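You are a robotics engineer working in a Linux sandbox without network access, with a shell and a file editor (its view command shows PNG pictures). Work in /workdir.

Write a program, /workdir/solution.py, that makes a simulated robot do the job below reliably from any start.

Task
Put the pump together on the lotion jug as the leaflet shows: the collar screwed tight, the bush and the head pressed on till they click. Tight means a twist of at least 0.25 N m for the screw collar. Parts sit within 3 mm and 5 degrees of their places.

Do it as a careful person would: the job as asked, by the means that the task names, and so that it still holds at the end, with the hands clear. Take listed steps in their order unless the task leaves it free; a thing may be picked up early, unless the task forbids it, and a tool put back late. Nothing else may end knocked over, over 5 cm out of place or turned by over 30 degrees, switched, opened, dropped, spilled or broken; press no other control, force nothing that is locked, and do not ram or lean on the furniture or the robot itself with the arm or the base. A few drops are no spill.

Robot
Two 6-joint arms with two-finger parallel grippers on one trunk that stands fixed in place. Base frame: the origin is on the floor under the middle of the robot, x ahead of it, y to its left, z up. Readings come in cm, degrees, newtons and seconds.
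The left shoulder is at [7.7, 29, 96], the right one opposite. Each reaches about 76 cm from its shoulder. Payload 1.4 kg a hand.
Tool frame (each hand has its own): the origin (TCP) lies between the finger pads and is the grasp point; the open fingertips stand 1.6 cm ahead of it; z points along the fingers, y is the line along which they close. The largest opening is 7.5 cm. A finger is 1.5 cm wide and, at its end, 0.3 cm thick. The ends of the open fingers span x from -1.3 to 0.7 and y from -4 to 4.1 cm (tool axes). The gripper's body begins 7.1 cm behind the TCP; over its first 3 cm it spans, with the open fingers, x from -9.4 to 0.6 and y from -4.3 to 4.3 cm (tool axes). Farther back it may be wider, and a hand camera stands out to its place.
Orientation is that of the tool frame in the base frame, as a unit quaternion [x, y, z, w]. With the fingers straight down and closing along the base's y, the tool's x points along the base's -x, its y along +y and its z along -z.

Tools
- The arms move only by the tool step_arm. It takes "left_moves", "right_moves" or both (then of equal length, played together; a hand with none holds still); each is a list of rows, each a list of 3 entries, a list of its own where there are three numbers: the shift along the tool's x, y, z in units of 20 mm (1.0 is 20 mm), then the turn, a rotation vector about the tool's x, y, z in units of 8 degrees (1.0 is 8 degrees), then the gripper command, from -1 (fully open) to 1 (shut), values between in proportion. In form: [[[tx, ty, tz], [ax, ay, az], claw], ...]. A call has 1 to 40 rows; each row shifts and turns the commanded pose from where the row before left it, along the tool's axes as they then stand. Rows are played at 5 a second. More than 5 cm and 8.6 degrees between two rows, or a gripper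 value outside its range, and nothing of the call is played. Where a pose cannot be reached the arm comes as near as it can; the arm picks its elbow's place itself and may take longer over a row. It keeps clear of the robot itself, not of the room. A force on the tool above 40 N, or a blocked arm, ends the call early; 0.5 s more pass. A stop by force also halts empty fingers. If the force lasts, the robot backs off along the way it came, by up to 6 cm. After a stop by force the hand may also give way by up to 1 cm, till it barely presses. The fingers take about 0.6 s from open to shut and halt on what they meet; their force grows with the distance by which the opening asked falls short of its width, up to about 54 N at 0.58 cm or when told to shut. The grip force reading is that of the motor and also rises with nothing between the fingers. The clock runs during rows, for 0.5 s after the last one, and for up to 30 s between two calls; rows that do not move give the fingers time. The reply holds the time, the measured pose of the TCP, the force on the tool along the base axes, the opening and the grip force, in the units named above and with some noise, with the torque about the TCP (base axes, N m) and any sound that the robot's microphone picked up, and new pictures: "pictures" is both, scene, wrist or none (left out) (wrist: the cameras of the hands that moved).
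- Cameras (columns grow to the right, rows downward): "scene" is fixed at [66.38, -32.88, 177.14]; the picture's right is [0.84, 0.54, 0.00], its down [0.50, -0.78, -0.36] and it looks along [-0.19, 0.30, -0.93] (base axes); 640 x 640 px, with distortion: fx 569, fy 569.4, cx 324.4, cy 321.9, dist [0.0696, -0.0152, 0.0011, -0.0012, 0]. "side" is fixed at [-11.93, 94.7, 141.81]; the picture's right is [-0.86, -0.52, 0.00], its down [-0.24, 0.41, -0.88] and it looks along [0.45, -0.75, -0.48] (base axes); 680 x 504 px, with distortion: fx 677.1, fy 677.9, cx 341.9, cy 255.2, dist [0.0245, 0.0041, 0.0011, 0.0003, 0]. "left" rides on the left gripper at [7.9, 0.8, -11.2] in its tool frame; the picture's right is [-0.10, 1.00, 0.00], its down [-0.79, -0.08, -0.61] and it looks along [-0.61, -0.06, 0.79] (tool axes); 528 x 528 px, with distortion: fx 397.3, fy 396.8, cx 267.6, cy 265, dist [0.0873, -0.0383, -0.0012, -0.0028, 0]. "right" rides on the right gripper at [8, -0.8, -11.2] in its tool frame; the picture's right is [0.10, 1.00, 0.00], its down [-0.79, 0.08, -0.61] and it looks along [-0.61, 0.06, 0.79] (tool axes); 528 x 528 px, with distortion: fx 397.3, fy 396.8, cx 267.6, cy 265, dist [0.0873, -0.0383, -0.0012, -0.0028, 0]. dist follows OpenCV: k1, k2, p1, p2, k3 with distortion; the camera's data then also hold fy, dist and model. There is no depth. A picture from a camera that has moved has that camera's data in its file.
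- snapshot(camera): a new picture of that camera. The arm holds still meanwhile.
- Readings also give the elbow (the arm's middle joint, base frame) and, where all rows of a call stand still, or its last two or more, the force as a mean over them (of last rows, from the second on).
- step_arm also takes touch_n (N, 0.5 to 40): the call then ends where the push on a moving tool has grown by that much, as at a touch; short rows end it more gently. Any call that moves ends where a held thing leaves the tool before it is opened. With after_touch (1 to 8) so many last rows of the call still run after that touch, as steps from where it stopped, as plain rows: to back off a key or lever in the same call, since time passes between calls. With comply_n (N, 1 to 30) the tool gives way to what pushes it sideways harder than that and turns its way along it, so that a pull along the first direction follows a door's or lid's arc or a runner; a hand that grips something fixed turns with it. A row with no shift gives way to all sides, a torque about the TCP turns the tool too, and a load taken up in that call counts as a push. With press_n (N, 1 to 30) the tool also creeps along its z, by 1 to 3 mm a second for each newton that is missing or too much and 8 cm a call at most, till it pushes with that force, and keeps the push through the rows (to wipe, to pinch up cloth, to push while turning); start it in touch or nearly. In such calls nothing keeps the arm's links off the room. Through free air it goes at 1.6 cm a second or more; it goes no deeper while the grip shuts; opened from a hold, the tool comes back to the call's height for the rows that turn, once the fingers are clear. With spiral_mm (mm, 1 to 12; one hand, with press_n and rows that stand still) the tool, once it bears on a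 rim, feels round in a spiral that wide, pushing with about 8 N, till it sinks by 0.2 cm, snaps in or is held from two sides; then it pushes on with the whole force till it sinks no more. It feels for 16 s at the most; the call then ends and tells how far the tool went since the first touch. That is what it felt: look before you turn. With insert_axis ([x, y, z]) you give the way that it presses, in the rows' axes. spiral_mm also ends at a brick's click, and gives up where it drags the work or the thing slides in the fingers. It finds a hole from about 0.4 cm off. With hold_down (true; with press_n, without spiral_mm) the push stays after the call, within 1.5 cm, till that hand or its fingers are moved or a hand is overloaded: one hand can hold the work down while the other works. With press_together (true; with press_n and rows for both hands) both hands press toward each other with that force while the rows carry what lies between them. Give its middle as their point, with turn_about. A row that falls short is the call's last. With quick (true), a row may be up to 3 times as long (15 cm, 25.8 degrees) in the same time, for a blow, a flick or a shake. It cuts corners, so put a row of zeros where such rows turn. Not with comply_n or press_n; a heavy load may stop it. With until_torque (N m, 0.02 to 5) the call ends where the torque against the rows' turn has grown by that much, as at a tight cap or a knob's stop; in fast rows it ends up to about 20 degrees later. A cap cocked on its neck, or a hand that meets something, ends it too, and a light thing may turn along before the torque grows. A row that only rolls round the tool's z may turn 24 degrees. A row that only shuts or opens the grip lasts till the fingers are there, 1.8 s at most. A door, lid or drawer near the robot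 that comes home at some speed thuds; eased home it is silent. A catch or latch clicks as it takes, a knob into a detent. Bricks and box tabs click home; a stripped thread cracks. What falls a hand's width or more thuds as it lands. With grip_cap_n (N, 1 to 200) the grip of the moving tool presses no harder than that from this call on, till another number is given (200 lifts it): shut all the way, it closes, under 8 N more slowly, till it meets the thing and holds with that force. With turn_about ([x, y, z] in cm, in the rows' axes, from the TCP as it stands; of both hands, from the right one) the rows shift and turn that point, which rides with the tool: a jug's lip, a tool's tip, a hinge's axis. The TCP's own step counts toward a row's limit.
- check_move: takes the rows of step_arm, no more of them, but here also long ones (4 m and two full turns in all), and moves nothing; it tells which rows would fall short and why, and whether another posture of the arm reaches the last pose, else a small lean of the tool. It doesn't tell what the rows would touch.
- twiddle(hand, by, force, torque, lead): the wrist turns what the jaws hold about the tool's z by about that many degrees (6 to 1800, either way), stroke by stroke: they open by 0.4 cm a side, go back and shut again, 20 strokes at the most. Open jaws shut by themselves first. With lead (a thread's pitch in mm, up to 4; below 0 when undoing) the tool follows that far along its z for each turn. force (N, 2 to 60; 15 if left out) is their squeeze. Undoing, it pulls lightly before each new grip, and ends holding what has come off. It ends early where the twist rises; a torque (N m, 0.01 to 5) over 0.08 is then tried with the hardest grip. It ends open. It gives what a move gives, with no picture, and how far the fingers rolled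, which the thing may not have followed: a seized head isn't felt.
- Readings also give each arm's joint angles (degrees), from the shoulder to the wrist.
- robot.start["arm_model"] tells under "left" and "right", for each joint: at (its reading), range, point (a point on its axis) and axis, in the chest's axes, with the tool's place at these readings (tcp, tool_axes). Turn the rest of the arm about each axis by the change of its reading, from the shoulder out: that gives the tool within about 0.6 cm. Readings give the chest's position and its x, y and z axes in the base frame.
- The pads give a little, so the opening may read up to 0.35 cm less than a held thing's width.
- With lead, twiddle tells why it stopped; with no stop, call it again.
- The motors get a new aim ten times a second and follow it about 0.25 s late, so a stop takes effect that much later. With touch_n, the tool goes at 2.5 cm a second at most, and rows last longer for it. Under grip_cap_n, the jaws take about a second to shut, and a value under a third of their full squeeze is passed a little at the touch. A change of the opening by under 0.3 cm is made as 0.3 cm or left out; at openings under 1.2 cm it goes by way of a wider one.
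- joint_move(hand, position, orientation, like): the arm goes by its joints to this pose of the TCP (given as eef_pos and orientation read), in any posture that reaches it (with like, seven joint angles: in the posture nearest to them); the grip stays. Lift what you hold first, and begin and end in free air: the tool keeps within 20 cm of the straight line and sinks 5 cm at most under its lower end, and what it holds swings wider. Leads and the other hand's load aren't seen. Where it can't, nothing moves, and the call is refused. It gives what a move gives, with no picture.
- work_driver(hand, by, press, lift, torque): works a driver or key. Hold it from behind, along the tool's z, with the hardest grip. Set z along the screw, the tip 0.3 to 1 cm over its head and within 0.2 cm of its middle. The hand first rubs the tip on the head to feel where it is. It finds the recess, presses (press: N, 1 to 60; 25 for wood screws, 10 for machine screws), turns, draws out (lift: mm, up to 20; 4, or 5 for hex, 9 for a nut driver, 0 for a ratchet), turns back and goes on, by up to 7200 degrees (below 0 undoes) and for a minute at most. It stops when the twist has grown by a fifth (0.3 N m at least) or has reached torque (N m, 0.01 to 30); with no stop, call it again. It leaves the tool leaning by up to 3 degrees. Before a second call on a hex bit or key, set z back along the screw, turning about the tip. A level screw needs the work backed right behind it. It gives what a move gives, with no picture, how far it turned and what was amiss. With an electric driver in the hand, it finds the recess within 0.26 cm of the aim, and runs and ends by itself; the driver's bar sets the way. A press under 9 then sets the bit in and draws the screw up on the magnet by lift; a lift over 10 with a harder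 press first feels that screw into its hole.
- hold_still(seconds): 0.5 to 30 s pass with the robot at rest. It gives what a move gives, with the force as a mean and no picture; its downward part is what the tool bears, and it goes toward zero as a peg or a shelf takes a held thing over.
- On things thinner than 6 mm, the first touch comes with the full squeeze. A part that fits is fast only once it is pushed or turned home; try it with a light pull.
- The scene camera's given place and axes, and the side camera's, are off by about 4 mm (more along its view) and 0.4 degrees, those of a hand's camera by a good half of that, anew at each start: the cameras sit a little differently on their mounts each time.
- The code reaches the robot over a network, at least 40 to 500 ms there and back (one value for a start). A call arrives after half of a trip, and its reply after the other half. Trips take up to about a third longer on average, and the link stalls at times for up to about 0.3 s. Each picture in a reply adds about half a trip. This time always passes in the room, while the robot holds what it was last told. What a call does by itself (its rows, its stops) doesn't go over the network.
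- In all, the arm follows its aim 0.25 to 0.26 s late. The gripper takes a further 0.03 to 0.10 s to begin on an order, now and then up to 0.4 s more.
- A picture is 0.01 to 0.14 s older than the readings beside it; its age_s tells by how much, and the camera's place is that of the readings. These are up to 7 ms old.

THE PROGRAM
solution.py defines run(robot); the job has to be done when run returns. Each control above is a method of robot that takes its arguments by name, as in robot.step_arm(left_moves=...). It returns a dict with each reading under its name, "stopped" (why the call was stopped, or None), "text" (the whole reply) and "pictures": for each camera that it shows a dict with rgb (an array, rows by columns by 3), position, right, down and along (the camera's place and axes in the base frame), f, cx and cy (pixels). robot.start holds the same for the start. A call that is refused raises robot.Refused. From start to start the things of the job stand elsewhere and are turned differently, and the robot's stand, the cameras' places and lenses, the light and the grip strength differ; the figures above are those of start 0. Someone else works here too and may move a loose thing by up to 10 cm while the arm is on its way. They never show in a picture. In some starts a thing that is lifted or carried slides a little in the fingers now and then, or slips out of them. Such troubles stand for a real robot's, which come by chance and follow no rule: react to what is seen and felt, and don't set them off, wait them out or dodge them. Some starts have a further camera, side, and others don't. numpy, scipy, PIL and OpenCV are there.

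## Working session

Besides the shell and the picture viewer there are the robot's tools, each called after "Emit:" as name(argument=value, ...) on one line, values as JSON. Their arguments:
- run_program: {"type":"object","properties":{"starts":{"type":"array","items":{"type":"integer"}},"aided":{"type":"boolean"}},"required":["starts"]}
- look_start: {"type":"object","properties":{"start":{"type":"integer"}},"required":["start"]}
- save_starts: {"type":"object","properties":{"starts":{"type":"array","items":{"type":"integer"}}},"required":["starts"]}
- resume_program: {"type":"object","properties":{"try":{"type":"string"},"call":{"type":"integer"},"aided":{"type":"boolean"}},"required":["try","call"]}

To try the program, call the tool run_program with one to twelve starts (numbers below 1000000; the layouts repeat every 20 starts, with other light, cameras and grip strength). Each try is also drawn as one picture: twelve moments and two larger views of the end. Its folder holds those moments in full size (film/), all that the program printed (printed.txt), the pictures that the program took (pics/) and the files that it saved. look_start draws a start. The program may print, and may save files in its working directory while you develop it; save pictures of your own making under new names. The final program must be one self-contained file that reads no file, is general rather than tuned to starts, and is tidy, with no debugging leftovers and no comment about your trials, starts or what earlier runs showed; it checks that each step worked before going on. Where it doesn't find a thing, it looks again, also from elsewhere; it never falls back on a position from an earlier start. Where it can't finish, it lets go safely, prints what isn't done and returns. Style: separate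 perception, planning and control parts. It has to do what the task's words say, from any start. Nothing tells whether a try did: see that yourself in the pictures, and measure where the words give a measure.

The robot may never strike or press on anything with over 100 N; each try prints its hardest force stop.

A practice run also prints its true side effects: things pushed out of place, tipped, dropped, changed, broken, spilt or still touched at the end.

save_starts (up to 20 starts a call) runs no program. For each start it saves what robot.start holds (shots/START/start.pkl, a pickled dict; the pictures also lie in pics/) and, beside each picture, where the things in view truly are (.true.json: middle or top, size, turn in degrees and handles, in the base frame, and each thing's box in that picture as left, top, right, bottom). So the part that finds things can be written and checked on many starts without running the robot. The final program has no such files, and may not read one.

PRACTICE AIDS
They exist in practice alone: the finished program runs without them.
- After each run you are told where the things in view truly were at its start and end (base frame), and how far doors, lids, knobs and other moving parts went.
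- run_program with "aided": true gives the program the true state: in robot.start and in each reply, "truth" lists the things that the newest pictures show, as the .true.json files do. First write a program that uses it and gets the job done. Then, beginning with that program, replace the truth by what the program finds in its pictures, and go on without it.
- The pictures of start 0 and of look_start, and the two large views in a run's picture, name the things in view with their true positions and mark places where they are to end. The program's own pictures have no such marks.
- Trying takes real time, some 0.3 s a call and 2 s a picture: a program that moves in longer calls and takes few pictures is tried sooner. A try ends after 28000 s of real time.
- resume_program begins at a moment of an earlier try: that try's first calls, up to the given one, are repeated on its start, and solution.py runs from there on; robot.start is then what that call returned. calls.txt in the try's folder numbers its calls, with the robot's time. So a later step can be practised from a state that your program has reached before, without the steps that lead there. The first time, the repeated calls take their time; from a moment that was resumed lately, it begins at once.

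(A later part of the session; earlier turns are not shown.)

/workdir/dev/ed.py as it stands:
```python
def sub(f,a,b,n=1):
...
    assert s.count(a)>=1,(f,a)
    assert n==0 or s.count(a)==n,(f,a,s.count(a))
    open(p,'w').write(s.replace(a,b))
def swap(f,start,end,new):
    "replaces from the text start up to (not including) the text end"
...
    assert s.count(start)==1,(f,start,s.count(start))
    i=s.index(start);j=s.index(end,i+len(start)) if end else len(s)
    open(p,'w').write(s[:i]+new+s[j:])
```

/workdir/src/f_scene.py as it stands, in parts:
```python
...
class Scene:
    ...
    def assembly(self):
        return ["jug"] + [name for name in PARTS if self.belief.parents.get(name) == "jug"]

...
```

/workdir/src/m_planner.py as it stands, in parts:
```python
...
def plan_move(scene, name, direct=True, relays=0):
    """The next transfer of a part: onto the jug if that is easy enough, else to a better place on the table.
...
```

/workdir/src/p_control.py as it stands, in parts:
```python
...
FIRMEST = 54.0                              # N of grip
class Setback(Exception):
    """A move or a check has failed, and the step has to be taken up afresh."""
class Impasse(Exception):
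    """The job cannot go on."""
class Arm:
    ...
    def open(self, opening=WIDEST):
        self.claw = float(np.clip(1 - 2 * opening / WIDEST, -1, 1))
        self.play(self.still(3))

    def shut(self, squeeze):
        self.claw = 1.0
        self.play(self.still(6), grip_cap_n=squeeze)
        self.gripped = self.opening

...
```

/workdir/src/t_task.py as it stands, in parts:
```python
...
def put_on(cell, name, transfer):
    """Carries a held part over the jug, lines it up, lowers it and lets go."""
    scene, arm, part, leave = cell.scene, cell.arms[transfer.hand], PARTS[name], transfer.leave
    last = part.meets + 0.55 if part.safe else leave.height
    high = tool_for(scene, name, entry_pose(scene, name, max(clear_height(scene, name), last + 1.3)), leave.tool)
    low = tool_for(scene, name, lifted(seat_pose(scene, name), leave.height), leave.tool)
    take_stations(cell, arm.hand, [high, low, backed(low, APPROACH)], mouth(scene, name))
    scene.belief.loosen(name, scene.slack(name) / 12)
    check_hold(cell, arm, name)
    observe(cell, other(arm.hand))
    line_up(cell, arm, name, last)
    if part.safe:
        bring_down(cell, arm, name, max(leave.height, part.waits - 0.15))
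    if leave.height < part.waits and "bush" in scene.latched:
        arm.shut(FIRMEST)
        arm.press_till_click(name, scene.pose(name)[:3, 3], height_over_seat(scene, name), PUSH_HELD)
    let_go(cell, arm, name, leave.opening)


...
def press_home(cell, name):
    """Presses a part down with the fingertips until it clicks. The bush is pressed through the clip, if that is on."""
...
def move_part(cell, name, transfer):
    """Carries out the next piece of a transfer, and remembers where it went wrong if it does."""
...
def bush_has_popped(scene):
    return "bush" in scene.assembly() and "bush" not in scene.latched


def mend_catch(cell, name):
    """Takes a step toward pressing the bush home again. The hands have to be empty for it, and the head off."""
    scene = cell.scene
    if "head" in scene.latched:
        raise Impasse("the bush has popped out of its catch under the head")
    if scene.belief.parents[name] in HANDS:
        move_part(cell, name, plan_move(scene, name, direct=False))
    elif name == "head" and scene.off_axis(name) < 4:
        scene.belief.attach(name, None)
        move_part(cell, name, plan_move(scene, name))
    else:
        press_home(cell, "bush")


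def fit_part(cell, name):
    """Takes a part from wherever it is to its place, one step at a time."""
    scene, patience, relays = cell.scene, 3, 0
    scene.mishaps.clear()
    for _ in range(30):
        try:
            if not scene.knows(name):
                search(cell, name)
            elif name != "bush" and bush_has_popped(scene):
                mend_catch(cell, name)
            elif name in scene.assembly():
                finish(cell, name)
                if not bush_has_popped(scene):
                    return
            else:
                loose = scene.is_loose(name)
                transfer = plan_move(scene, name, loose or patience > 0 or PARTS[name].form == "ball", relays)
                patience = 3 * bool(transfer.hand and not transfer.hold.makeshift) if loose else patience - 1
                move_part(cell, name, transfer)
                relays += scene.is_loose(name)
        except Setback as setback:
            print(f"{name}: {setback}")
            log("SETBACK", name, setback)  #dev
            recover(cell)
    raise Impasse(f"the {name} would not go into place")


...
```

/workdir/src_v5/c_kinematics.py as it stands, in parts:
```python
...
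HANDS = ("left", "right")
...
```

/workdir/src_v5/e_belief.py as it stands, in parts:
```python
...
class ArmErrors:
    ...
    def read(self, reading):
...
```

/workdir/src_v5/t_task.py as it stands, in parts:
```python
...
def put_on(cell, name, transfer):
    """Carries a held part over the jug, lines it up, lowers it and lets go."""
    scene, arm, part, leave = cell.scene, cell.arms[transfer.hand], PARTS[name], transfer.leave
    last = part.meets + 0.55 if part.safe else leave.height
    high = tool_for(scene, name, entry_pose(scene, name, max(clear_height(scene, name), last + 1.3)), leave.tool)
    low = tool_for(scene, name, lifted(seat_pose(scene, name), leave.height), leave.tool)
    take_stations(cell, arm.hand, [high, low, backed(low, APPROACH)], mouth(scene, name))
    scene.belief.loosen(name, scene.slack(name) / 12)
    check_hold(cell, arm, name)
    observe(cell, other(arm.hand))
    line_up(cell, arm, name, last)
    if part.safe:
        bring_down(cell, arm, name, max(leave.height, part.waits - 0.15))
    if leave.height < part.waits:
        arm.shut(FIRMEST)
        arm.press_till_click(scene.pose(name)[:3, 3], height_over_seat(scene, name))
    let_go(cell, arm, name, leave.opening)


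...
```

```bash
cd /workdir; cat src/m_planner.py
```

```text
# ======================================================================================
# Planning: clearance, routes, grasps and viewpoints
# ======================================================================================

BITES = ((-0.2, 0.0), (-0.1, 0.45), (0.0, 0.85), (0.15, 1.15))       # x and z of the spot on the pads
BALL_BITES, WALL_BITES = BITES + ((0.35, 1.3), (0.5, 1.41)), BITES + ((0.27, 1.28),)
STEEPEST_CANT = 0.85            # sine of the angle by which one finger may be above the other
APPROACH = 5.0                  # how far back along the fingers a reach begins
CRUISE = 9.5                    # height over the table at which the hands travel, above any loose part
DEAREST, DETOUR = 9.0, 1.5      # the highest cost of a transfer, and the cost of laying a part down between two
DROPS = (0.0, 0.3, 0.6, 1.0)    # heights from which a part may be let go where the fingers stand out under it
LEVERS = np.array([55, 55, 45, 25, 20, 12])     # how far the hand may be from each joint


def thinned(points, spacing):
    return points[np.unique(np.round(points / spacing), axis=0, return_index=True)[1]]


def finger_points(shape):
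    points = np.vstack([shape.corners, shape.edges[shape.creased, 0], shape.skin[:, 0]])
    near_tip = points[:, 2] > -1.5
    inner_face = shape.skin[(np.abs(shape.skin[:, 0, 1]) < 0.25) & (shape.skin[:, 0, 2] <= -1.5), 0]
    return np.vstack([shape.corners, thinned(points[near_tip], 0.45), thinned(points[~near_tip], 1.2), thinned(inner_face, 0.7)])


FINGER_POINTS = [finger_points(finger(side, FINGERTIP)) for side in SIDES]
PALM_POINTS = thinned(np.vstack([PALM.edges[:, 0], PALM.skin[:, 0]]), 2.0)
CAMERA_POINTS = np.vstack([CAMERA_BODY.corners, CAMERA_BODY.edges[:, 0]])
PAD_CORNERS = np.array([(0.67, 0, FINGERTIP), (-0.41, 0, FINGERTIP), (-1.55, 0, 0.3), (-6.8, 0, -6.1)])
BODY_CORNERS = np.array([(x, y * side, z) for x, y, z in ((9.6, 0.8, -11.2), (-9.5, 5.6, -4.8)) for side in SIDES])


def pad_points(opening):
    return np.vstack([points + [0, side * opening / 2, 0] for points, side in zip(FINGER_POINTS, SIDES)])


def bulk(scene, hand, q, opening):
    """Balls, as rows of x, y, z and radius, that cover an arm as the robot does in keeping its arms apart."""
    tool, joints, _ = scene.arms[hand].chain.links(q)
    limbs = [(*point, 6.0) for a, b in zip(joints[1:3], joints[2:4]) for point in np.linspace(a, b, 5)[1:]]
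    half = opening / 2
    balls = np.array([(-0.3, half, 0, 1.6), (-2, half + 0.5, -3.2, 2.8), (-4.4, 2, -8, 5.8)])
    balls = np.vstack([balls, balls * [1, -1, 1, 1], (-4.4, 0, -14, 5), (*scene.mounts[hand][:3, 3], 3.5)])
    balls[:, :3] = apply(tool, balls[:, :3])
    return np.vstack([limbs, (*joints[4], 6.5), balls])


class Room:
    """What one hand has to keep clear of: the things, and the other arm as it is or as it is going to be."""

    def __init__(self, scene, hand, without=(), other_bulk=None):
        self.scene, self.hand, self.other_bulk = scene, hand, other_bulk
        if other_bulk is None:
            self.other_bulk = bulk(scene, other(hand), scene.arms[other(hand)].q, scene.openings[other(hand)])
        self.solids = [(solid, inv(pose), apply(pose, solid.centre))
                       for shape, pose in scene.solids([*without, scene.held_by(hand)]) for solid in shape.solids]
        self.body = np.vstack([PALM_POINTS, apply(scene.mounts[hand], CAMERA_POINTS)])

    def arm_gap(self, q):
        mine, others = bulk(self.scene, self.hand, q, self.scene.openings[self.hand]), self.other_bulk
        return float((np.linalg.norm(mine[:, None, :3] - others[:, :3], axis=2) - mine[:, 3:] - others[:, 3]).min())

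    def distance(self, points, enough=3.0):
        nearest = min(enough, points[:, 2].min() - TABLE)
        low, high = points.min(0), points.max(0)
        for solid, back, centre in self.solids:
            if np.linalg.norm(centre - np.clip(centre, low, high)) < solid.radius + nearest:
                near = points[np.sum((points - centre) ** 2, 1) < (solid.radius + max(nearest, 0)) ** 2]
                if len(near):
                    nearest = min(nearest, solid.distance(apply(back, near)).min())
        return float(nearest)

    def clearance(self, tools, opening, load=np.zeros((0, 3)), enough=3.0):
        """The least gap around the hand, and what it carries, at these poses of the tool."""
        front = np.vstack([pad_points(opening), load])
        for tool in np.reshape(tools, (-1, 4, 4)):
            enough = self.distance(apply(tool, front), enough)
            enough = self.distance(apply(tool, self.body), enough + 0.3) - 0.3
        return enough


def plan_route(scene, hand, goal):
    """Joint waypoints to the goal: straight if that is free, else with the arm lifted between."""
    arm, room, held = scene.arms[hand], Room(scene, hand), scene.held_by(hand)
    load = apply(scene.belief.poses[held], thinned(SHAPES[held].skin[:, 0], 0.9)) if held else np.zeros((0, 3))

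    @cache
    def waypoint(end, lift):
        q = (arm.q, goal)[end] + np.array([0, -1, 0, 0.7, 0, 0]) * lift * DEG
        return np.clip(q, arm.chain.limits[0] + 2 * DEG, arm.chain.limits[1] - 2 * DEG) if lift else q

    @cache
    def free(a, b):
        """The least gap on a straight way, which is looked at the more closely the tighter it gets."""
        start, end, share, least = waypoint(*a), waypoint(*b), 0.0, np.inf
        length = np.abs(end - start) @ LEVERS + 1e-6
        while True:
            q = start + min(share, 1) * (end - start)
            tool = arm.pose_at(q)
            height = apply(tool, np.vstack([load, FINGERTIP * UP]))[:, 2].min() - TABLE
            clearance = min(room.clearance(tool, scene.openings[hand], load), room.arm_gap(q))
            least = min(least, clearance, 2.0 + 0.25 * (height - CRUISE) if a[0] != b[0] else np.inf)
            if share >= 1:
                return least
            share += 1.5 * max(clearance, 0.8) / length

    ends = [free((end, 0), (end, 0)) for end in (0, 1)]
    best = (-np.inf, None)
    for first, last in sorted(product((0, 5, 11, 19, 30), repeat=2), key=lambda lifts: sum(lifts) + max(lifts)):
        stops = [(0, 0), (0, first), (1, last), (1, 0)]
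        wanted = [0.7 * ends[0], min(2.0, 0.7 * ends[0] + first, 0.7 * ends[1] + last), 0.7 * ends[1]]
        spare = min(free(a, b) - min(want, want / 0.7) for a, b, want in zip(stops, stops[1:], wanted))
        if spare > best[0]:
            best = (spare, [waypoint(*stop) for stop in dict.fromkeys(stops)][1:])
        if spare > -0.02:
            break
    return best[1]


@dataclass
class Hold:
    """A way to hold a part: the tool in the part's frame, short of the part's own symmetry."""
    tool: np.ndarray
    width: float
    cost: float
    makeshift: bool = False


@cache
def holds(name):
    part, found = PARTS[name], []
    if part.form == "ball":
        return [Hold(frame([-x, 0, -z]), part.grips[0][1], 0.1 * z + 4 * max(x - 0.15, 0)) for x, z in BALL_BITES]
    arounds = range(-180, 180, 15) if part.form == "keyed" else [0]
    bites, slack = (WALL_BITES, 0.55) if part.wall else (BITES, 0.3)
    options = product(enumerate(part.grips), arounds, range(-150, 151, 10), bites, {part.wall, -part.wall})
    for (rank, (height, width)), around, lean, (x, z), y in options:
        tool = frame([0, 0, height]) @ pointing(around * DEG, lean * DEG) @ frame([-x, y, -z])
        risk = max(min(abs(around), 180 - abs(around)) - part.sway, 0) / 15
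        if (risk <= 1 and part.shape.distance(apply(tool, pad_points(width + slack))).min() > 0.06
                and PALM.distance(apply(inv(tool), part.shape.corners)).min() > 0.3):
            cost = 0.4 * rank + 0.4 * z + 3.5 * max(x - 0.15, 0) + 0.3 * abs(np.sin(around * DEG)) + 1.2 * risk
            found.append(Hold(tool, width, cost))
    for side, around in product(SIDES, range(10)) if part.flange else ():
        height, radius, thickness = part.flange
        tool = spin(around * DEG) @ frame([0, 0, height]) @ spin(side * np.pi / 2, (1, 0, 0))
        found.append(Hold(backed(tool, FINGERTIP + radius), thickness, 1.8))
    return found


def makeshift_holds(name, pose):
    """Holds round the middle of a part from all sides. The wider a hold, the more the part has to turn in settling."""
    shape, found = SHAPES[name], []
    for azimuth, lean, (x, z) in product(range(0, 360, 15), range(-50, 61, 10), BITES):
        tool = frame(shape.centre, pose[:3, :3].T) @ pointing(azimuth * DEG, lean * DEG) @ frame([-x, 0, -z])
        across = apply(inv(tool), shape.corners)[:, 1]
        if (width := np.ptp(across)) < WIDEST - 1.5:
            found.append((tool @ frame([0, across.min() + width / 2, 0]), width, z))
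    narrowest = min(width for _, width, _ in found)
    return [Hold(tool, width, 1.0 + z + 3 * min(width - narrowest, 1.5), makeshift=True) for tool, width, z in found]


@cache
def symmetries(name):
    """The changes of a part's frame that leave it the same."""
    part, azimuths = PARTS[name], np.arange(0, 360, 10) * DEG
    if part.form == "ball":
        return np.array([spin(azimuth) @ spin(cant * DEG, (1, 0, 0)) @ pointing(0, lean * DEG)
                         for azimuth, cant, lean in product(azimuths, (0, 18, -18, 30, -30), range(0, 61, 10))])
    same = [spin(azimuth) for azimuth in azimuths] if part.form == "round" else [np.eye(4)]
    return np.array(same + [FLIP @ T for T in same if part.reversible])


def like(name, pose, reference):
    """Of the poses that leave a part the same, the one nearest to the reference."""
    part = PARTS[name]
    if part.form == "ball":
        return frame(pose[:3, 3], reference[:3, :3])
    if part.reversible and pose[:3, 2] @ reference[:3, 2] < 0:
        pose = pose @ FLIP
    if part.form == "round":
        return frame(pose[:3, 3], rot_between(reference[:3, 2], pose[:3, 2]) @ reference[:3, :3])
    return pose


def difference(name, pose, reference):
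    """How far a part is from a reference pose, in cm and in degrees."""
    step = gap(like(name, pose, reference), reference)
    return size(step[:3]), size(step[3:]) / DEG


def lifted(tools, height):
    return frame([0, 0, height]) @ tools


def backed(tools, distance):
    return tools @ frame([0, 0, -distance])


def lowest(name, pose):
    return apply(pose, SHAPES[name].corners)[:, 2].min()


def posture_cost(arm, tools, others):
    """How awkward the tool's poses are for the arm, given the other poses that go with each."""
    q, room = arm.solve(tools)
    for poses in others:
        room = np.minimum(room, arm.solve(poses)[1])
    cost = sum(weight * np.maximum(1 - room / (ample * DEG), 0) ** 2 for weight, ample in ((1.4, 14), (0.8, 30)))
    cost += 0.15 * q[..., 5] ** 2 + 0.5 * (q[..., 4] - np.pi / 2) ** 2 + 8.0 * tools[..., 2, 1] ** 2
    return np.where((room > 1.5 * DEG) & (np.abs(tools[..., 2, 1]) < STEEPEST_CANT), cost, np.inf)


def mishap_cost(scene, hand, tools):
    """The cost of trying much the same poses as have gone wrong before."""
    cost = np.zeros(len(tools))
    for failed in (tool for each, tool in scene.mishaps if each == hand):
        nearby = np.linalg.norm(tools[:, :3, 3] - failed[:3, 3], axis=1) < 5
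        cost += nearby * (0.2 + 0.7 * np.exp(-2 * np.sum((tools - failed)[:, :3, :3] ** 2, (1, 2))))
    return cost


def tightness_cost(clearance, wanted):
    return 1.5 * max(1 - clearance / wanted, 0) ** 2 + 12 * max(0.08 - clearance, 0)


@dataclass
class Stance:
    """Where the tool is as the fingers shut or open, and how wide they are to be when open."""
    tool: np.ndarray
    opening: float
    cost: float
    height: float = 0.0


class Site:
    """A place where a hand is to take or leave a part. Each hold has a rough cost there, until it is rated closely."""

    def __init__(self, scene, hand, name, pose, ways, heights=(0.0,)):
        self.scene, self.hand, self.name, self.pose, self.holds, self.heights = scene, hand, name, pose, ways, heights
        pose = frame(pose[:3, 3]) if PARTS[name].form == "ball" else pose
        self.tools = (pose @ symmetries(name))[None] @ np.array([hold.tool for hold in ways])[:, None]
        self.rough = np.full(self.tools.shape[:2], np.inf)
        likely = (self.tools[..., 2, 2] < 0.15) & (np.abs(self.tools[..., 2, 1]) < STEEPEST_CANT) & self.off_floor()
        tools = self.tools[likely]
        self.rough[likely] = self.rate_roughly(scene.arms[hand], tools) + mishap_cost(scene, hand, tools)
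        self.costs, self.stances = self.rough.min(1), {}

    @cached_property
    def room(self):
        return Room(self.scene, self.hand, [self.name])

    def off_floor(self):
        """Which of the poses keep the hand from digging into what is under the part."""
        rows, widths = self.tools[..., 2, :], np.array([[hold.width] for hold in self.holds])
        depth = [np.min(rows @ np.c_[corners, np.ones(len(corners))].T, -1) for corners in (PAD_CORNERS, BODY_CORNERS)]
        fingers = depth[0] - np.abs(rows[..., 1]) * (widths / 2 + 0.4)
        return np.minimum(fingers + 0.3 - self.scene.support(self.pose[:3, 3]), depth[1] - TABLE) > -self.heights[-1]

    def rate(self, index):
        """Finds the best stance for a hold."""
        best = Stance(None, 0, np.inf)
        for k in np.argsort(self.rough[index]):
            if self.rough[index, k] >= best.cost:
                break
            stance = self.rate_closely(self.tools[index, k], self.holds[index])
            stance.cost += self.rough[index, k]
            best = min(best, stance, key=lambda each: each.cost)
        self.stances[index], self.costs[index] = best, best.cost


class OnTable(Site):
    def rate_roughly(self, arm, tools):
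        return posture_cost(arm, tools, [lifted(tools, 2.5), backed(tools, APPROACH)]) + 1.2 * (1 + tools[:, 2, 2])

    def rate_closely(self, tool, hold):
        stances = []
        for height, (slack, cost) in product(self.heights, ((1.5, 0.0), (0.8, 0.5))):
            pose, opening = lifted(tool, height), min(hold.width + slack, WIDEST)
            clearance = self.room.clearance([pose, backed(pose, 1.5), backed(pose, APPROACH)], opening, enough=0.5)
            clearance = min(clearance, self.room.clearance(pose, hold.width, enough=0.5))
            cost += 3 * height + tightness_cost(clearance, 0.45) + 4 * np.clip(0.22 - clearance, 0, 0.12)
            stances.append(Stance(tool, opening, cost, height))
            if clearance > 0.25:
                break
        return min(stances, key=lambda stance: stance.cost)


class OnJug(Site):
    def __init__(self, scene, hand, name, ways):
        super().__init__(scene, hand, name, seat_pose(scene, name), ways, PARTS[name].let_go)

    def rate_roughly(self, arm, tools):
        low = lifted(tools, self.heights[0])
        high = entry_pose(self.scene, self.name, clear_height(self.scene, self.name)) @ inv(self.pose) @ tools
        cost = posture_cost(arm, low, [high, backed(low, APPROACH)])
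        crossing = np.maximum(SIDES[HANDS.index(self.hand)] * tools[:, 1, 2], 0)
        seen_end_on = unit(tools[:, :3, :3] @ self.scene.mounts[self.hand][:3, 3])[:, 2] > np.cos(29 * DEG)
        return cost + 1.5 * (np.arccos(-tools[:, 2, 2]) - 20 * DEG) ** 2 + 12 * crossing ** 2 + (4.0 if shiny(self.name) else 1.5) * seen_end_on

    def rate_closely(self, tool, hold):
        stances, opening = [], min(hold.width + 1.0, WIDEST)
        for rank, height in enumerate(self.heights):
            pose = lifted(tool, height)
            clearance = min(self.room.clearance(pose, width, enough=0.3) for width in (hold.width, opening))
            stances.append(Stance(tool, opening, 0.25 * rank + tightness_cost(clearance, 0.25), height))
            if clearance > 0.2:
                break
        return min(stances, key=lambda stance: stance.cost)


class InHand:
    """Stands in for the site of a part that is held already."""

    def __init__(self, scene, hand, name):
        pose = scene.belief.poses[name]
        self.holds = [Hold(frame(-pose[:3, 3]) if PARTS[name].form == "ball" else inv(pose), scene.openings[hand] + 0.1, 0.0)]
        self.costs, self.stances = np.zeros(1), {0: Stance(None, 0, 0.0)}


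@dataclass
class Transfer:
    """A hand's way with a part from one site to the next. The cost is that of all the way to the jug."""
    hand: str = None
    hold: Hold = None
    take: Stance = None
    leave: Stance = None
    target: Site = None
    cost: float = np.inf


def likely_chain(legs):
    """The cost of the chain of transfers that seems cheapest, and for each leg its hand, hold, start and end."""
    onward = [(0.0, [])] * max(len(ends) for _, ends in legs[-1].values())
    for leg in reversed(legs):
        options = []
        for hand, (starts, ends) in leg.items():
            leaving = np.array([end.costs + cost for end, (cost, _) in zip(ends, onward)])
            costs = np.array([start.costs for start in starts]) + leaving.min(0) + [hold.cost for hold in starts[0].holds]
            ways = costs.argmin(1)
            options.append([(costs[k, way], [(hand, way, starts[k], ends[end]), *onward[end][1]])
                            for k, (way, end) in enumerate(zip(ways, leaving[:, ways].argmin(0)))])
        onward = [min(each, key=lambda option: option[0]) for each in zip(*options)]
    return onward[0]


def plan_chain(legs, detour, limit):
    """The first transfer of the cheapest chain, if that costs less than the limit.

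    Each leg gives, for each hand that may do it, the sites where it may start and those where it may end.
    """
    while True:
        cost, chain = likely_chain(legs)
        cost += detour * (len(legs) - 1)
        if cost >= limit:
            return Transfer()
        unrated = [(site, way) for _, way, *sites in chain for site in sites if way not in site.stances]
        if not unrated:
            hand, way, start, end = chain[0]
            return Transfer(hand, start.holds[way], start.stances[way], end.stances[way], end, cost)
        for site, way in unrated:
            site.rate(way)


def cheapest(options):
    return min(options, key=lambda option: option.cost)


def top_of(scene, name):
    return apply(scene.pose(name), [0, 0, SHAPES[name].corners[:, 2].max()])


def mouth(scene, name):
    """The middle of the top of the thing that centres a part."""
    return top_of(scene, PARTS[name].onto)


def seat_pose(scene, name):
    """Where a part is to end: upright over the neck, its front toward the label."""
    pose = scene.pose("jug") @ frame([0, 0, PARTS[name].seat]) @ spin(np.pi)
    pose[:2, 3] = mouth(scene, name)[:2]
    return pose


def entry_pose(scene, name, height):
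    """Where a part is to be on its way down: over its seat, and in line with the stem if that has come to lean."""
    pose, middle, onto = lifted(seat_pose(scene, name), height), mouth(scene, name), scene.pose(PARTS[name].onto)
    return frame(middle, rot_between(UP, onto[:3, 2])) @ frame(-middle) @ pose if tilt(onto) > 3.5 * DEG else pose


def height_over_seat(scene, name):
    return scene.pose(name)[2, 3] - seat_pose(scene, name)[2, 3]


def miss(scene, name):
    """The level shift that brings a part's axis into the middle of the mouth that it has to pass."""
    pose, middle = like(name, scene.pose(name), np.eye(4)), mouth(scene, name)
    return middle - pose[:3, 3] - pose[:3, 2] * (middle[2] - pose[2, 3]) / pose[2, 2]


def clear_height(scene, name):
    """How high over its seat a part has to be, to pass over all that is fitted."""
    top = max(apply(scene.pose(each), SHAPES[each].corners)[:, 2].max() for each in scene.assembly() if each != name)
    return max(top - lowest(name, seat_pose(scene, name)) + 1.5, PARTS[name].let_go[-1] + 1.0)


def free_spots(scene, name):
    """For each hand, a level spot with room all round and within easy reach."""
    grid = table_grid((scene.front_edge() + 9, 62), (-46, 46), 1.0).reshape(-1, 3)
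    grid[:, 2] = scene.support(grid)
    room = np.full(len(grid), SHAPES[name].radius + 3.5)
    for thing in scene.things([name]):
        local = apply(inv(scene.pose(thing)), grid + [0, 0, 0.3])
        if thing in BOARDS:
            room = np.minimum(room, 2.0 + np.abs(np.abs(local[:, :2]).max(1) - 12.75))
        room = np.min([room] + [solid.distance(local) for solid in SHAPES[thing].solids[thing in BOARDS:]], axis=0)
    return [grid[np.argmax(room - 0.1 * np.linalg.norm(grid[:, :2] - [38, 20 * side], axis=1))] for side in SIDES]


def spare_places(scene, name):
    """The poses in which a part can be laid down for a while."""
    others = scene.solids([name])
    for spot, rest in product(free_spots(scene, name), list(resting_poses(name))):
        points = apply(frame(spot) @ rest, SHAPES[name].corners) + [0, 0, 0.35]
        steady = np.ptp(points[:, 2]) < 8
        if steady and all(shape.distance(apply(inv(place), points)).min() > 0.3 for shape, place in others):
            yield frame(spot) @ rest


def stood_at(name, pose, spot):
    """A part turned as in the pose, with its origin over a spot and its lowest point at the spot's height."""
    pose = frame(spot, pose[:3, :3])
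    return lifted(pose, spot[2] - lowest(name, pose))


class Logistics:
    """The ways of a part to the jug: straight there, or by way of one or two places on the table."""

    def __init__(self, scene, name, detour):
        self.scene, self.name, self.detour = scene, name, detour

    def sources(self, ways):
        scene, name = self.scene, self.name
        if holder := scene.belief.parents[name]:
            return {holder: InHand(scene, holder, name)}
        return {hand: OnTable(scene, hand, name, scene.pose(name), ways) for hand in HANDS}

    @cached_property
    def places(self):
        return list(spare_places(self.scene, self.name))

    @cached_property
    def stops(self):
        return {hand: [OnTable(self.scene, hand, self.name, pose, holds(self.name)) for pose in self.places] for hand in HANDS}

    def landings(self):
        """The places as they are, and for a part that is a little askew, as it can be left to rock upright there."""
        name, pose = self.name, self.scene.pose(self.name)
        yield self.places
        if PARTS[name].form == "keyed" and 6 * DEG < tilt(pose) < 33 * DEG:
            askew = frame(R=rot_between(pose[2, :3], UP))
            yield [place if tilt(place) > DEG else stood_at(name, place @ askew, [*place[:2, 3], lowest(name, place)])
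                   for place in self.places]

    def direct(self, sources):
        leg = {hand: ([source], [OnJug(self.scene, hand, self.name, source.holds)]) for hand, source in sources.items()}
        return plan_chain([leg], self.detour, DEAREST)

    def relay(self, sources, best):
        """A way by the table if there is one that is cheaper than the best so far, else that."""
        scene, name, stops = self.scene, self.name, self.stops
        between = {hand: (stops[hand], stops[hand]) for hand in HANDS}
        last = {hand: (stops[hand], [OnJug(scene, hand, name, holds(name))]) for hand in HANDS}
        for places in filter(None, self.landings()):
            first = {hand: ([source], [OnTable(scene, hand, name, pose, source.holds, DROPS) for pose in places])
                     for hand, source in sources.items()}
            for legs in ([first, last], [first, between, last]):
                best = cheapest([best, plan_chain(legs, self.detour, min(best.cost, len(legs) * (DEAREST + self.detour)))])
        return best

    def anyhow(self, sources):
        """A way to put a held part down much as it hangs in the hand, to settle as it will."""
        (hand, source), scene, name, sites = *sources.items(), self.scene, self.name, []
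        for spot, lean in product(free_spots(scene, name), (0, 15, 30, 45)):
            tool = pointing(heading(spot - scene.arms[hand].chain.base), lean * DEG)
            sites.append(OnTable(scene, hand, name, stood_at(name, tool @ scene.belief.poses[name], spot), source.holds, DROPS))
        return plan_chain([{hand: ([source], sites)}], self.detour, np.inf)


def plan_move(scene, name, direct=True, relays=0):
    """The next transfer of a part: onto the jug if that is easy enough, else to a better place on the table.

    The more relays there have been, the less is a further one worth.
    """
    ways = Logistics(scene, name, DETOUR * (1 + relays))
    sources = ways.sources(holds(name))
    best = ways.direct(sources) if direct else Transfer()
    if best.cost > 5.0:
        best = ways.relay(sources, best)
    if scene.is_loose(name) and (best.hand is None or best.take.cost > DEAREST):
        best = ways.relay(ways.sources(makeshift_holds(name, scene.pose(name))), best)
    return best if best.hand or scene.is_loose(name) else ways.anyhow(sources)


def plan_reach(scene, name, point, spot, opening, sweep=0.0):
    """The hand, and the turn of its tool, that best brings a spot of the tool to a point over the jug.

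    The tool has to be able to turn clockwise by the sweep from there.
    """
    best = (np.inf, None, None)
    for hand in HANDS:
        arm, room = scene.arms[hand], Room(scene, hand, [name])
        ahead = heading(point - arm.chain.base) + sweep / 2
        options = np.array(list(product(np.arange(-40, 41, 10), np.arange(10, 51, 5)))) * DEG
        tools = np.array([[frame(point) @ pointing(ahead + turn - part * sweep, lean) @ frame(-np.array(spot))
                           for part in (0, 0.5, 1)] for turn, lean in options])
        costs = posture_cost(arm, tools, [backed(tools, APPROACH)]).max(1) + 3 * options[:, 1] ** 2
        for index in np.argsort(costs):
            if costs[index] < best[0]:
                cost = costs[index] + tightness_cost(room.clearance(tools[index], opening, enough=0.6), 0.6)
                best = (cost, hand, tools[index, 0, :3, :3]) if cost < best[0] else best
    return best[1:]


def plan_view(scene, hand, point, distance, lean=25, swing=0, other_bulk=None):
    """Joint angles from which the hand's camera has the point in the free part of its picture.

    The hand comes from its shoulder's side, swung round by so many degrees.
    """
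    arm, room = scene.arms[hand], Room(scene, hand, other_bulk=other_bulk)
    azimuth = heading(point - arm.chain.base) + swing * DEG
    options = np.array(list(product(range(-90, 91, 10), range(-5, 61, 5), (1, 1.15, 1.35, 1.7, 2.2)))) * [DEG, DEG, distance]
    spot = scene.mounts[hand][:3, :3] @ unit([0, -0.3, 1])
    tools = np.array([frame(point) @ pointing(azimuth + turn, slant) @ frame(-scene.mounts[hand][:3, 3] - far * spot)
                      for turn, slant, far in options])
    costs = (posture_cost(arm, tools, []) + 3 * options[:, 0] ** 2 + 3 * (options[:, 1] - lean * DEG) ** 2
             + 2 * (options[:, 2] / distance - 1))
    for index in np.argsort(costs)[:np.isfinite(costs).sum()]:
        q = arm.solve(tools[index])[0]
        if room.arm_gap(q) > 1.8 and room.clearance(tools[index], scene.openings[hand]) > 2.0:
            return q
    return None
```

```bash
cd /workdir; cat > /tmp/e1.py <<'EOF'
exec(open('/workdir/dev/ed.py').read())
swap('t_task','def mend_catch','def fit_part','''def mend_catch(cell, name):
    """Takes a step toward pressing the bush home again, for which the hands have to be empty."""
    scene = cell.scene
    if "head" in scene.assembly():      # lifting it off would draw the piston out with it
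        raise Impasse("the bush has popped out of its catch under the head")
    if scene.belief.parents[name] in HANDS:
        move_part(cell, name, plan_move(scene, name, direct=False))
    else:
        press_home(cell, "bush")


''')
sub('t_task','''    if leave.height < part.waits and "bush" in scene.latched:
        arm.shut(FIRMEST)''','''    if leave.height < part.waits:
        if bush_has_popped(scene):
            raise Setback("the bush has popped out of its catch")
        arm.shut(FIRMEST)''')
EOF
cat dev/ed.py; python /tmp/e1.py; sed -n '/^def bush_has_popped/,/^def stand_down/p' src/t_task.py; cat dev/hooks.py; python build.py dev
```

```text
def sub(f,a,b,n=1):
    p='/workdir/src/'+f.replace('.py','')+'.py';s=open(p).read()
    assert s.count(a)>=1,(f,a)
    assert n==0 or s.count(a)==n,(f,a,s.count(a))
    open(p,'w').write(s.replace(a,b))
def swap(f,start,end,new):
    "replaces from the text start up to (not including) the text end"
    p='/workdir/src/'+f.replace('.py','')+'.py';s=open(p).read()
    assert s.count(start)==1,(f,start,s.count(start))
    i=s.index(start);j=s.index(end,i+len(start)) if end else len(s)
    open(p,'w').write(s[:i]+new+s[j:])
def bush_has_popped(scene):
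    return "bush" in scene.assembly() and "bush" not in scene.latched


def mend_catch(cell, name):
    """Takes a step toward pressing the bush home again, for which the hands have to be empty."""
    scene = cell.scene
    if "head" in scene.assembly():      # lifting it off would draw the piston out with it
        raise Impasse("the bush has popped out of its catch under the head")
    if scene.belief.parents[name] in HANDS:
        move_part(cell, name, plan_move(scene, name, direct=False))
    else:
        press_home(cell, "bush")


def fit_part(cell, name):
    """Takes a part from wherever it is to its place, one step at a time."""
    scene, patience, relays = cell.scene, 3, 0
    scene.mishaps.clear()
    for _ in range(30):
        try:
            if not scene.knows(name):
                search(cell, name)
            elif name != "bush" and bush_has_popped(scene):
                mend_catch(cell, name)
            elif name in scene.assembly():
                finish(cell, name)
                if not bush_has_popped(scene):
                    return
            else:
                loose = scene.is_loose(name)
                transfer = plan_move(scene, name, loose or patience > 0 or PARTS[name].form == "ball", relays)
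                patience = 3 * bool(transfer.hand and not transfer.hold.makeshift) if loose else patience - 1
                move_part(cell, name, transfer)
                relays += scene.is_loose(name)
        except Setback as setback:
            print(f"{name}: {setback}")
            log("SETBACK", name, setback)  #dev
            recover(cell)
    raise Impasse(f"the {name} would not go into place")


def stand_down(cell):
# development hooks: logging, overlay pictures, checkpoints, truth
exec(open('/workdir/dev/truthy.py').read())
import traceback
class Dev: calls=0; pics=0; out=None; truth={}; t0=time.time(); last=None; raw=False
def log(*a):
    if Dev.out is None: Dev.out=open('log.txt','w')
    print('[%d]'%Dev.calls,*[('%.2f'%x if isinstance(x,(float,np.floating)) else x) for x in a],file=Dev.out,flush=True)
def describe(t):
    if t.hand is None: return 'NONE'
    f=lambda T:'-' if T is None else '%.0f/%.0f'%(heading(np.cross(T[:3,1],UP))/DEG,np.arccos(-T[2,2])/DEG)
    return '%s %s %.1f %s>%s h%.1f w%.1f'%(type(t.target).__name__,t.hand[0],t.cost,f(t.take.tool),f(t.leave.tool),t.leave.height,t.hold.width)
def note_truth(r):
    t=r.get('truth')
    if t is None: return
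    for x in (t['things'] if isinstance(t,dict) else t):
        n=short(x)
        if n: Dev.truth[n]=dict(x,call=Dev.calls)
class Proxy:
    def __init__(s,robot): s.r=robot;s.start=robot.start;s.Refused=robot.Refused;s.f=open('replies.txt','w');note_truth(robot.start)
    def __getattr__(s,k):
        if k.startswith('__'): raise AttributeError(k)
        fn=getattr(s.r,k)
        def call(**kw):
            r=fn(**kw);Dev.calls+=1;note_truth(r)
            if k!='snapshot':
                Dev.last=r
                print('[%d]'%Dev.calls,k,{a:(len(b) if a.endswith('moves') else b) for a,b in kw.items()},r['text'].replace('\n',' | '),file=s.f,flush=True)
                if r.get('stopped'): log('STOPPED',r['stopped'])
                for key in r:
                    if 'sound' in key or 'hear' in key: log('SOUND',r[key])
            return r
        return call
_fit=View.fit
def _dev_fit(self,name,guess=None,covariance=None):
    f=_fit(self,name,guess,covariance)
    self.fits.append((name,f))
    return f
View.fit=_dev_fit
_init=View.__init__
def _dev_init(self,scene,source,data):
    _init(self,scene,source,data);self.fits=[];self.call=Dev.calls
View.__init__=_dev_init
_study=View.study
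def _dev_study(self,names):
    self.fits=[];r=_study(self,names);dots_={};txt=[]
    for n,f in self.fits:
        if f.count<8: continue
        txt.append('%s%s %.2f/%.0f/%d'%(n,'' if r.get(n) else ('?' if r.get(n) is None else '!'),f.support,f.surprise,f.count))
        o=Outline(self.picture,SHAPES[n],f.pose,self.hider([n]));dots_[n]=(r.get(n),o.seen_at(f.pose)[0].astype('f4')) if len(o) else (None,np.zeros((0,2)))
    log('  look',self.source,', '.join(txt))
    os.makedirs('v',exist_ok=True);pickle.dump((self.source,dots_),open('v/%d.pkl'%self.call,'wb'))
    cv2.imwrite('v/%d.jpg'%self.call,self.picture.rgb[:,:,::-1],[1,95])
    return r
View.study=_dev_study
def truth_report(cell,names):
    for n in names:
        t=Dev.truth.get(n)
        if t and cell.scene.knows(n): log('   TRUTH',n,t['centre'],'tilt',t['tilt'],'yaw',t['yaw'],'@',t['call'],'belief-true',true_point(n,cell.scene.pose(n))-t['centre'])
def checkpoint(cell,tag):
    b=cell.scene.belief
    st=dict(calls=Dev.calls,scene={k:v for k,v in cell.scene.__dict__.items() if k not in('belief','arms')},poses=b.poses,parents=b.parents,slots=b.slots,cov=b.covariance,
            arms={h:(a.values,a.reading) for h,a in b.arms.items()},ctl={h:(a.aim,a.claw,a.gripped) for h,a in cell.arms.items()},truth=Dev.truth,start=Dev.start,tag=tag)
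    os.makedirs('ck',exist_ok=True);pickle.dump(st,open('ck/%d.pkl'%Dev.calls,'wb'));log('CHECKPOINT',tag,Dev.calls,'real %.0f cpu %.0f'%(time.time()-Dev.t0,time.process_time()))
def restore(robot,path):
    st=pickle.load(open(path,'rb'));Dev.start=st['start'];px=Proxy(robot);px.start=st['start'];cell=Cell(px);b=cell.scene.belief
    cell.scene.__dict__.update(st['scene']);b.poses,b.parents,b.slots,b.covariance=st['poses'],st['parents'],st['slots'],st['cov']
    for h in HANDS:
        b.arms[h].values=st['arms'][h][0];b.arms[h].read(st['arms'][h][1]);cell.arms[h].aim,cell.arms[h].claw,cell.arms[h].gripped=st['ctl'][h]
    if 'latched' not in st['scene']: cell.scene.latched={'bush'}&set(cell.scene.assembly()) if 'pop' not in cell.scene.sounds else set()
    Dev.calls=st['calls'];Dev.truth=st['truth'];return cell
def begin(robot):
    Dev.start={k:v for k,v in robot.start.items() if k!='truth'};return Cell(Proxy(robot))
_rows=Arm.rows
def _dev_rows(self,w):
    self.dev_goal=(self.model.q.copy(),np.array(w[-1]),self.aim.copy());return _rows(self,w)
Arm.rows=_dev_rows
_play=Arm.play
def _dev_play(self,rows,**o):
    g=self.__dict__.pop('dev_goal',None);r=_play(self,rows,**o)
    if g is not None:
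        c=self.model.chain;e=gap(c.pose(g[1]),c.pose(self.model.q))
        if Dev.raw: log('  move',self.hand[0],len(rows),'dq',(g[1]-g[0])/DEG,'err',(self.model.q-g[1])/DEG,'xyz',e[:3],'F',np.array(r[self.hand+'_force']))
        with open('moves.pkl','ab') as f: pickle.dump((Dev.calls,self.hand,g,self.aim.copy(),self.model.q.copy(),rows,o,r['stopped']),f)
    return r
Arm.play=_dev_play

import builtins
def dev_run(robot,ck=None,first=None,last=None):
    if ck and robot.start['time']>0:
        def far(c):
            st=pickle.load(open('/workdir/runs/%s/ck/%s.pkl'%tuple(c.split(':')[:2]),'rb'))
            return sum(size(st['arms'][h][1][:3,3]-robot.start[h+'_eef_pos']) for h in HANDS)
        c=min(ck.split(','),key=far).split(':');ck='/workdir/runs/%s/ck/%s.pkl'%tuple(c[:2]);first=c[2].replace('_',' ');last=c[3].replace('_',' ') if len(c)>3 else last
    else: ck=None
    cell=restore(robot,ck) if ck else begin(robot);names=list(PARTS);left=names[names.index(first) if first else 0:names.index(last)+1 if last else None]
    try:
        try:
            if not ck: survey(cell);log('KNOWN',[n for n in PARTS if cell.scene.knows(n)]);truth_report(cell,list(PARTS));checkpoint(cell,'survey')
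            for n in list(left):
                fit_part(cell,n);left.remove(n);truth_report(cell,[n]);checkpoint(cell,n)
        except (Setback,Impasse) as e: log('GIVE UP',e)
        stand_down(cell)
    except Exception: log('CRASH',traceback.format_exc())
    log('END',left or 'DONE','real %.0f cpu %.0f'%(time.time()-Dev.t0,time.process_time()),'sim',Dev.last['time'])
_find_part=find_part
def find_part(view,name,**k):
    n=len(view.fits);r=_find_part(view,name,**k);del view.fits[n:]
    if r: log('  found',name,view.scene.pose(name)[:3,3],'tilt %.0f'%(tilt(view.scene.pose(name))/DEG),'support %.2f'%view.supports.get(name,0))
    return r
_find_on_jug=find_on_jug
def find_on_jug(views,name,poses):
    for v in views: v.fits=[]
    r=_find_on_jug(views,name,poses)
    log('  on jug',name,r,[' '.join('%.2f/%d'%(f.support,f.count) for n,f in v.fits[:min(len(poses),12)]) for v in views]);return r
for _n in ('take','put_on','set_down','press_home','screw_tight','search'):
    def _w(f,_n=_n):
        def g(cell,name,*a):
            checkpoint(cell,'before %s %s'%(_n,name));return f(cell,name,*a)
        return g
    globals()[_n]=_w(globals()[_n])
2912 lines
```

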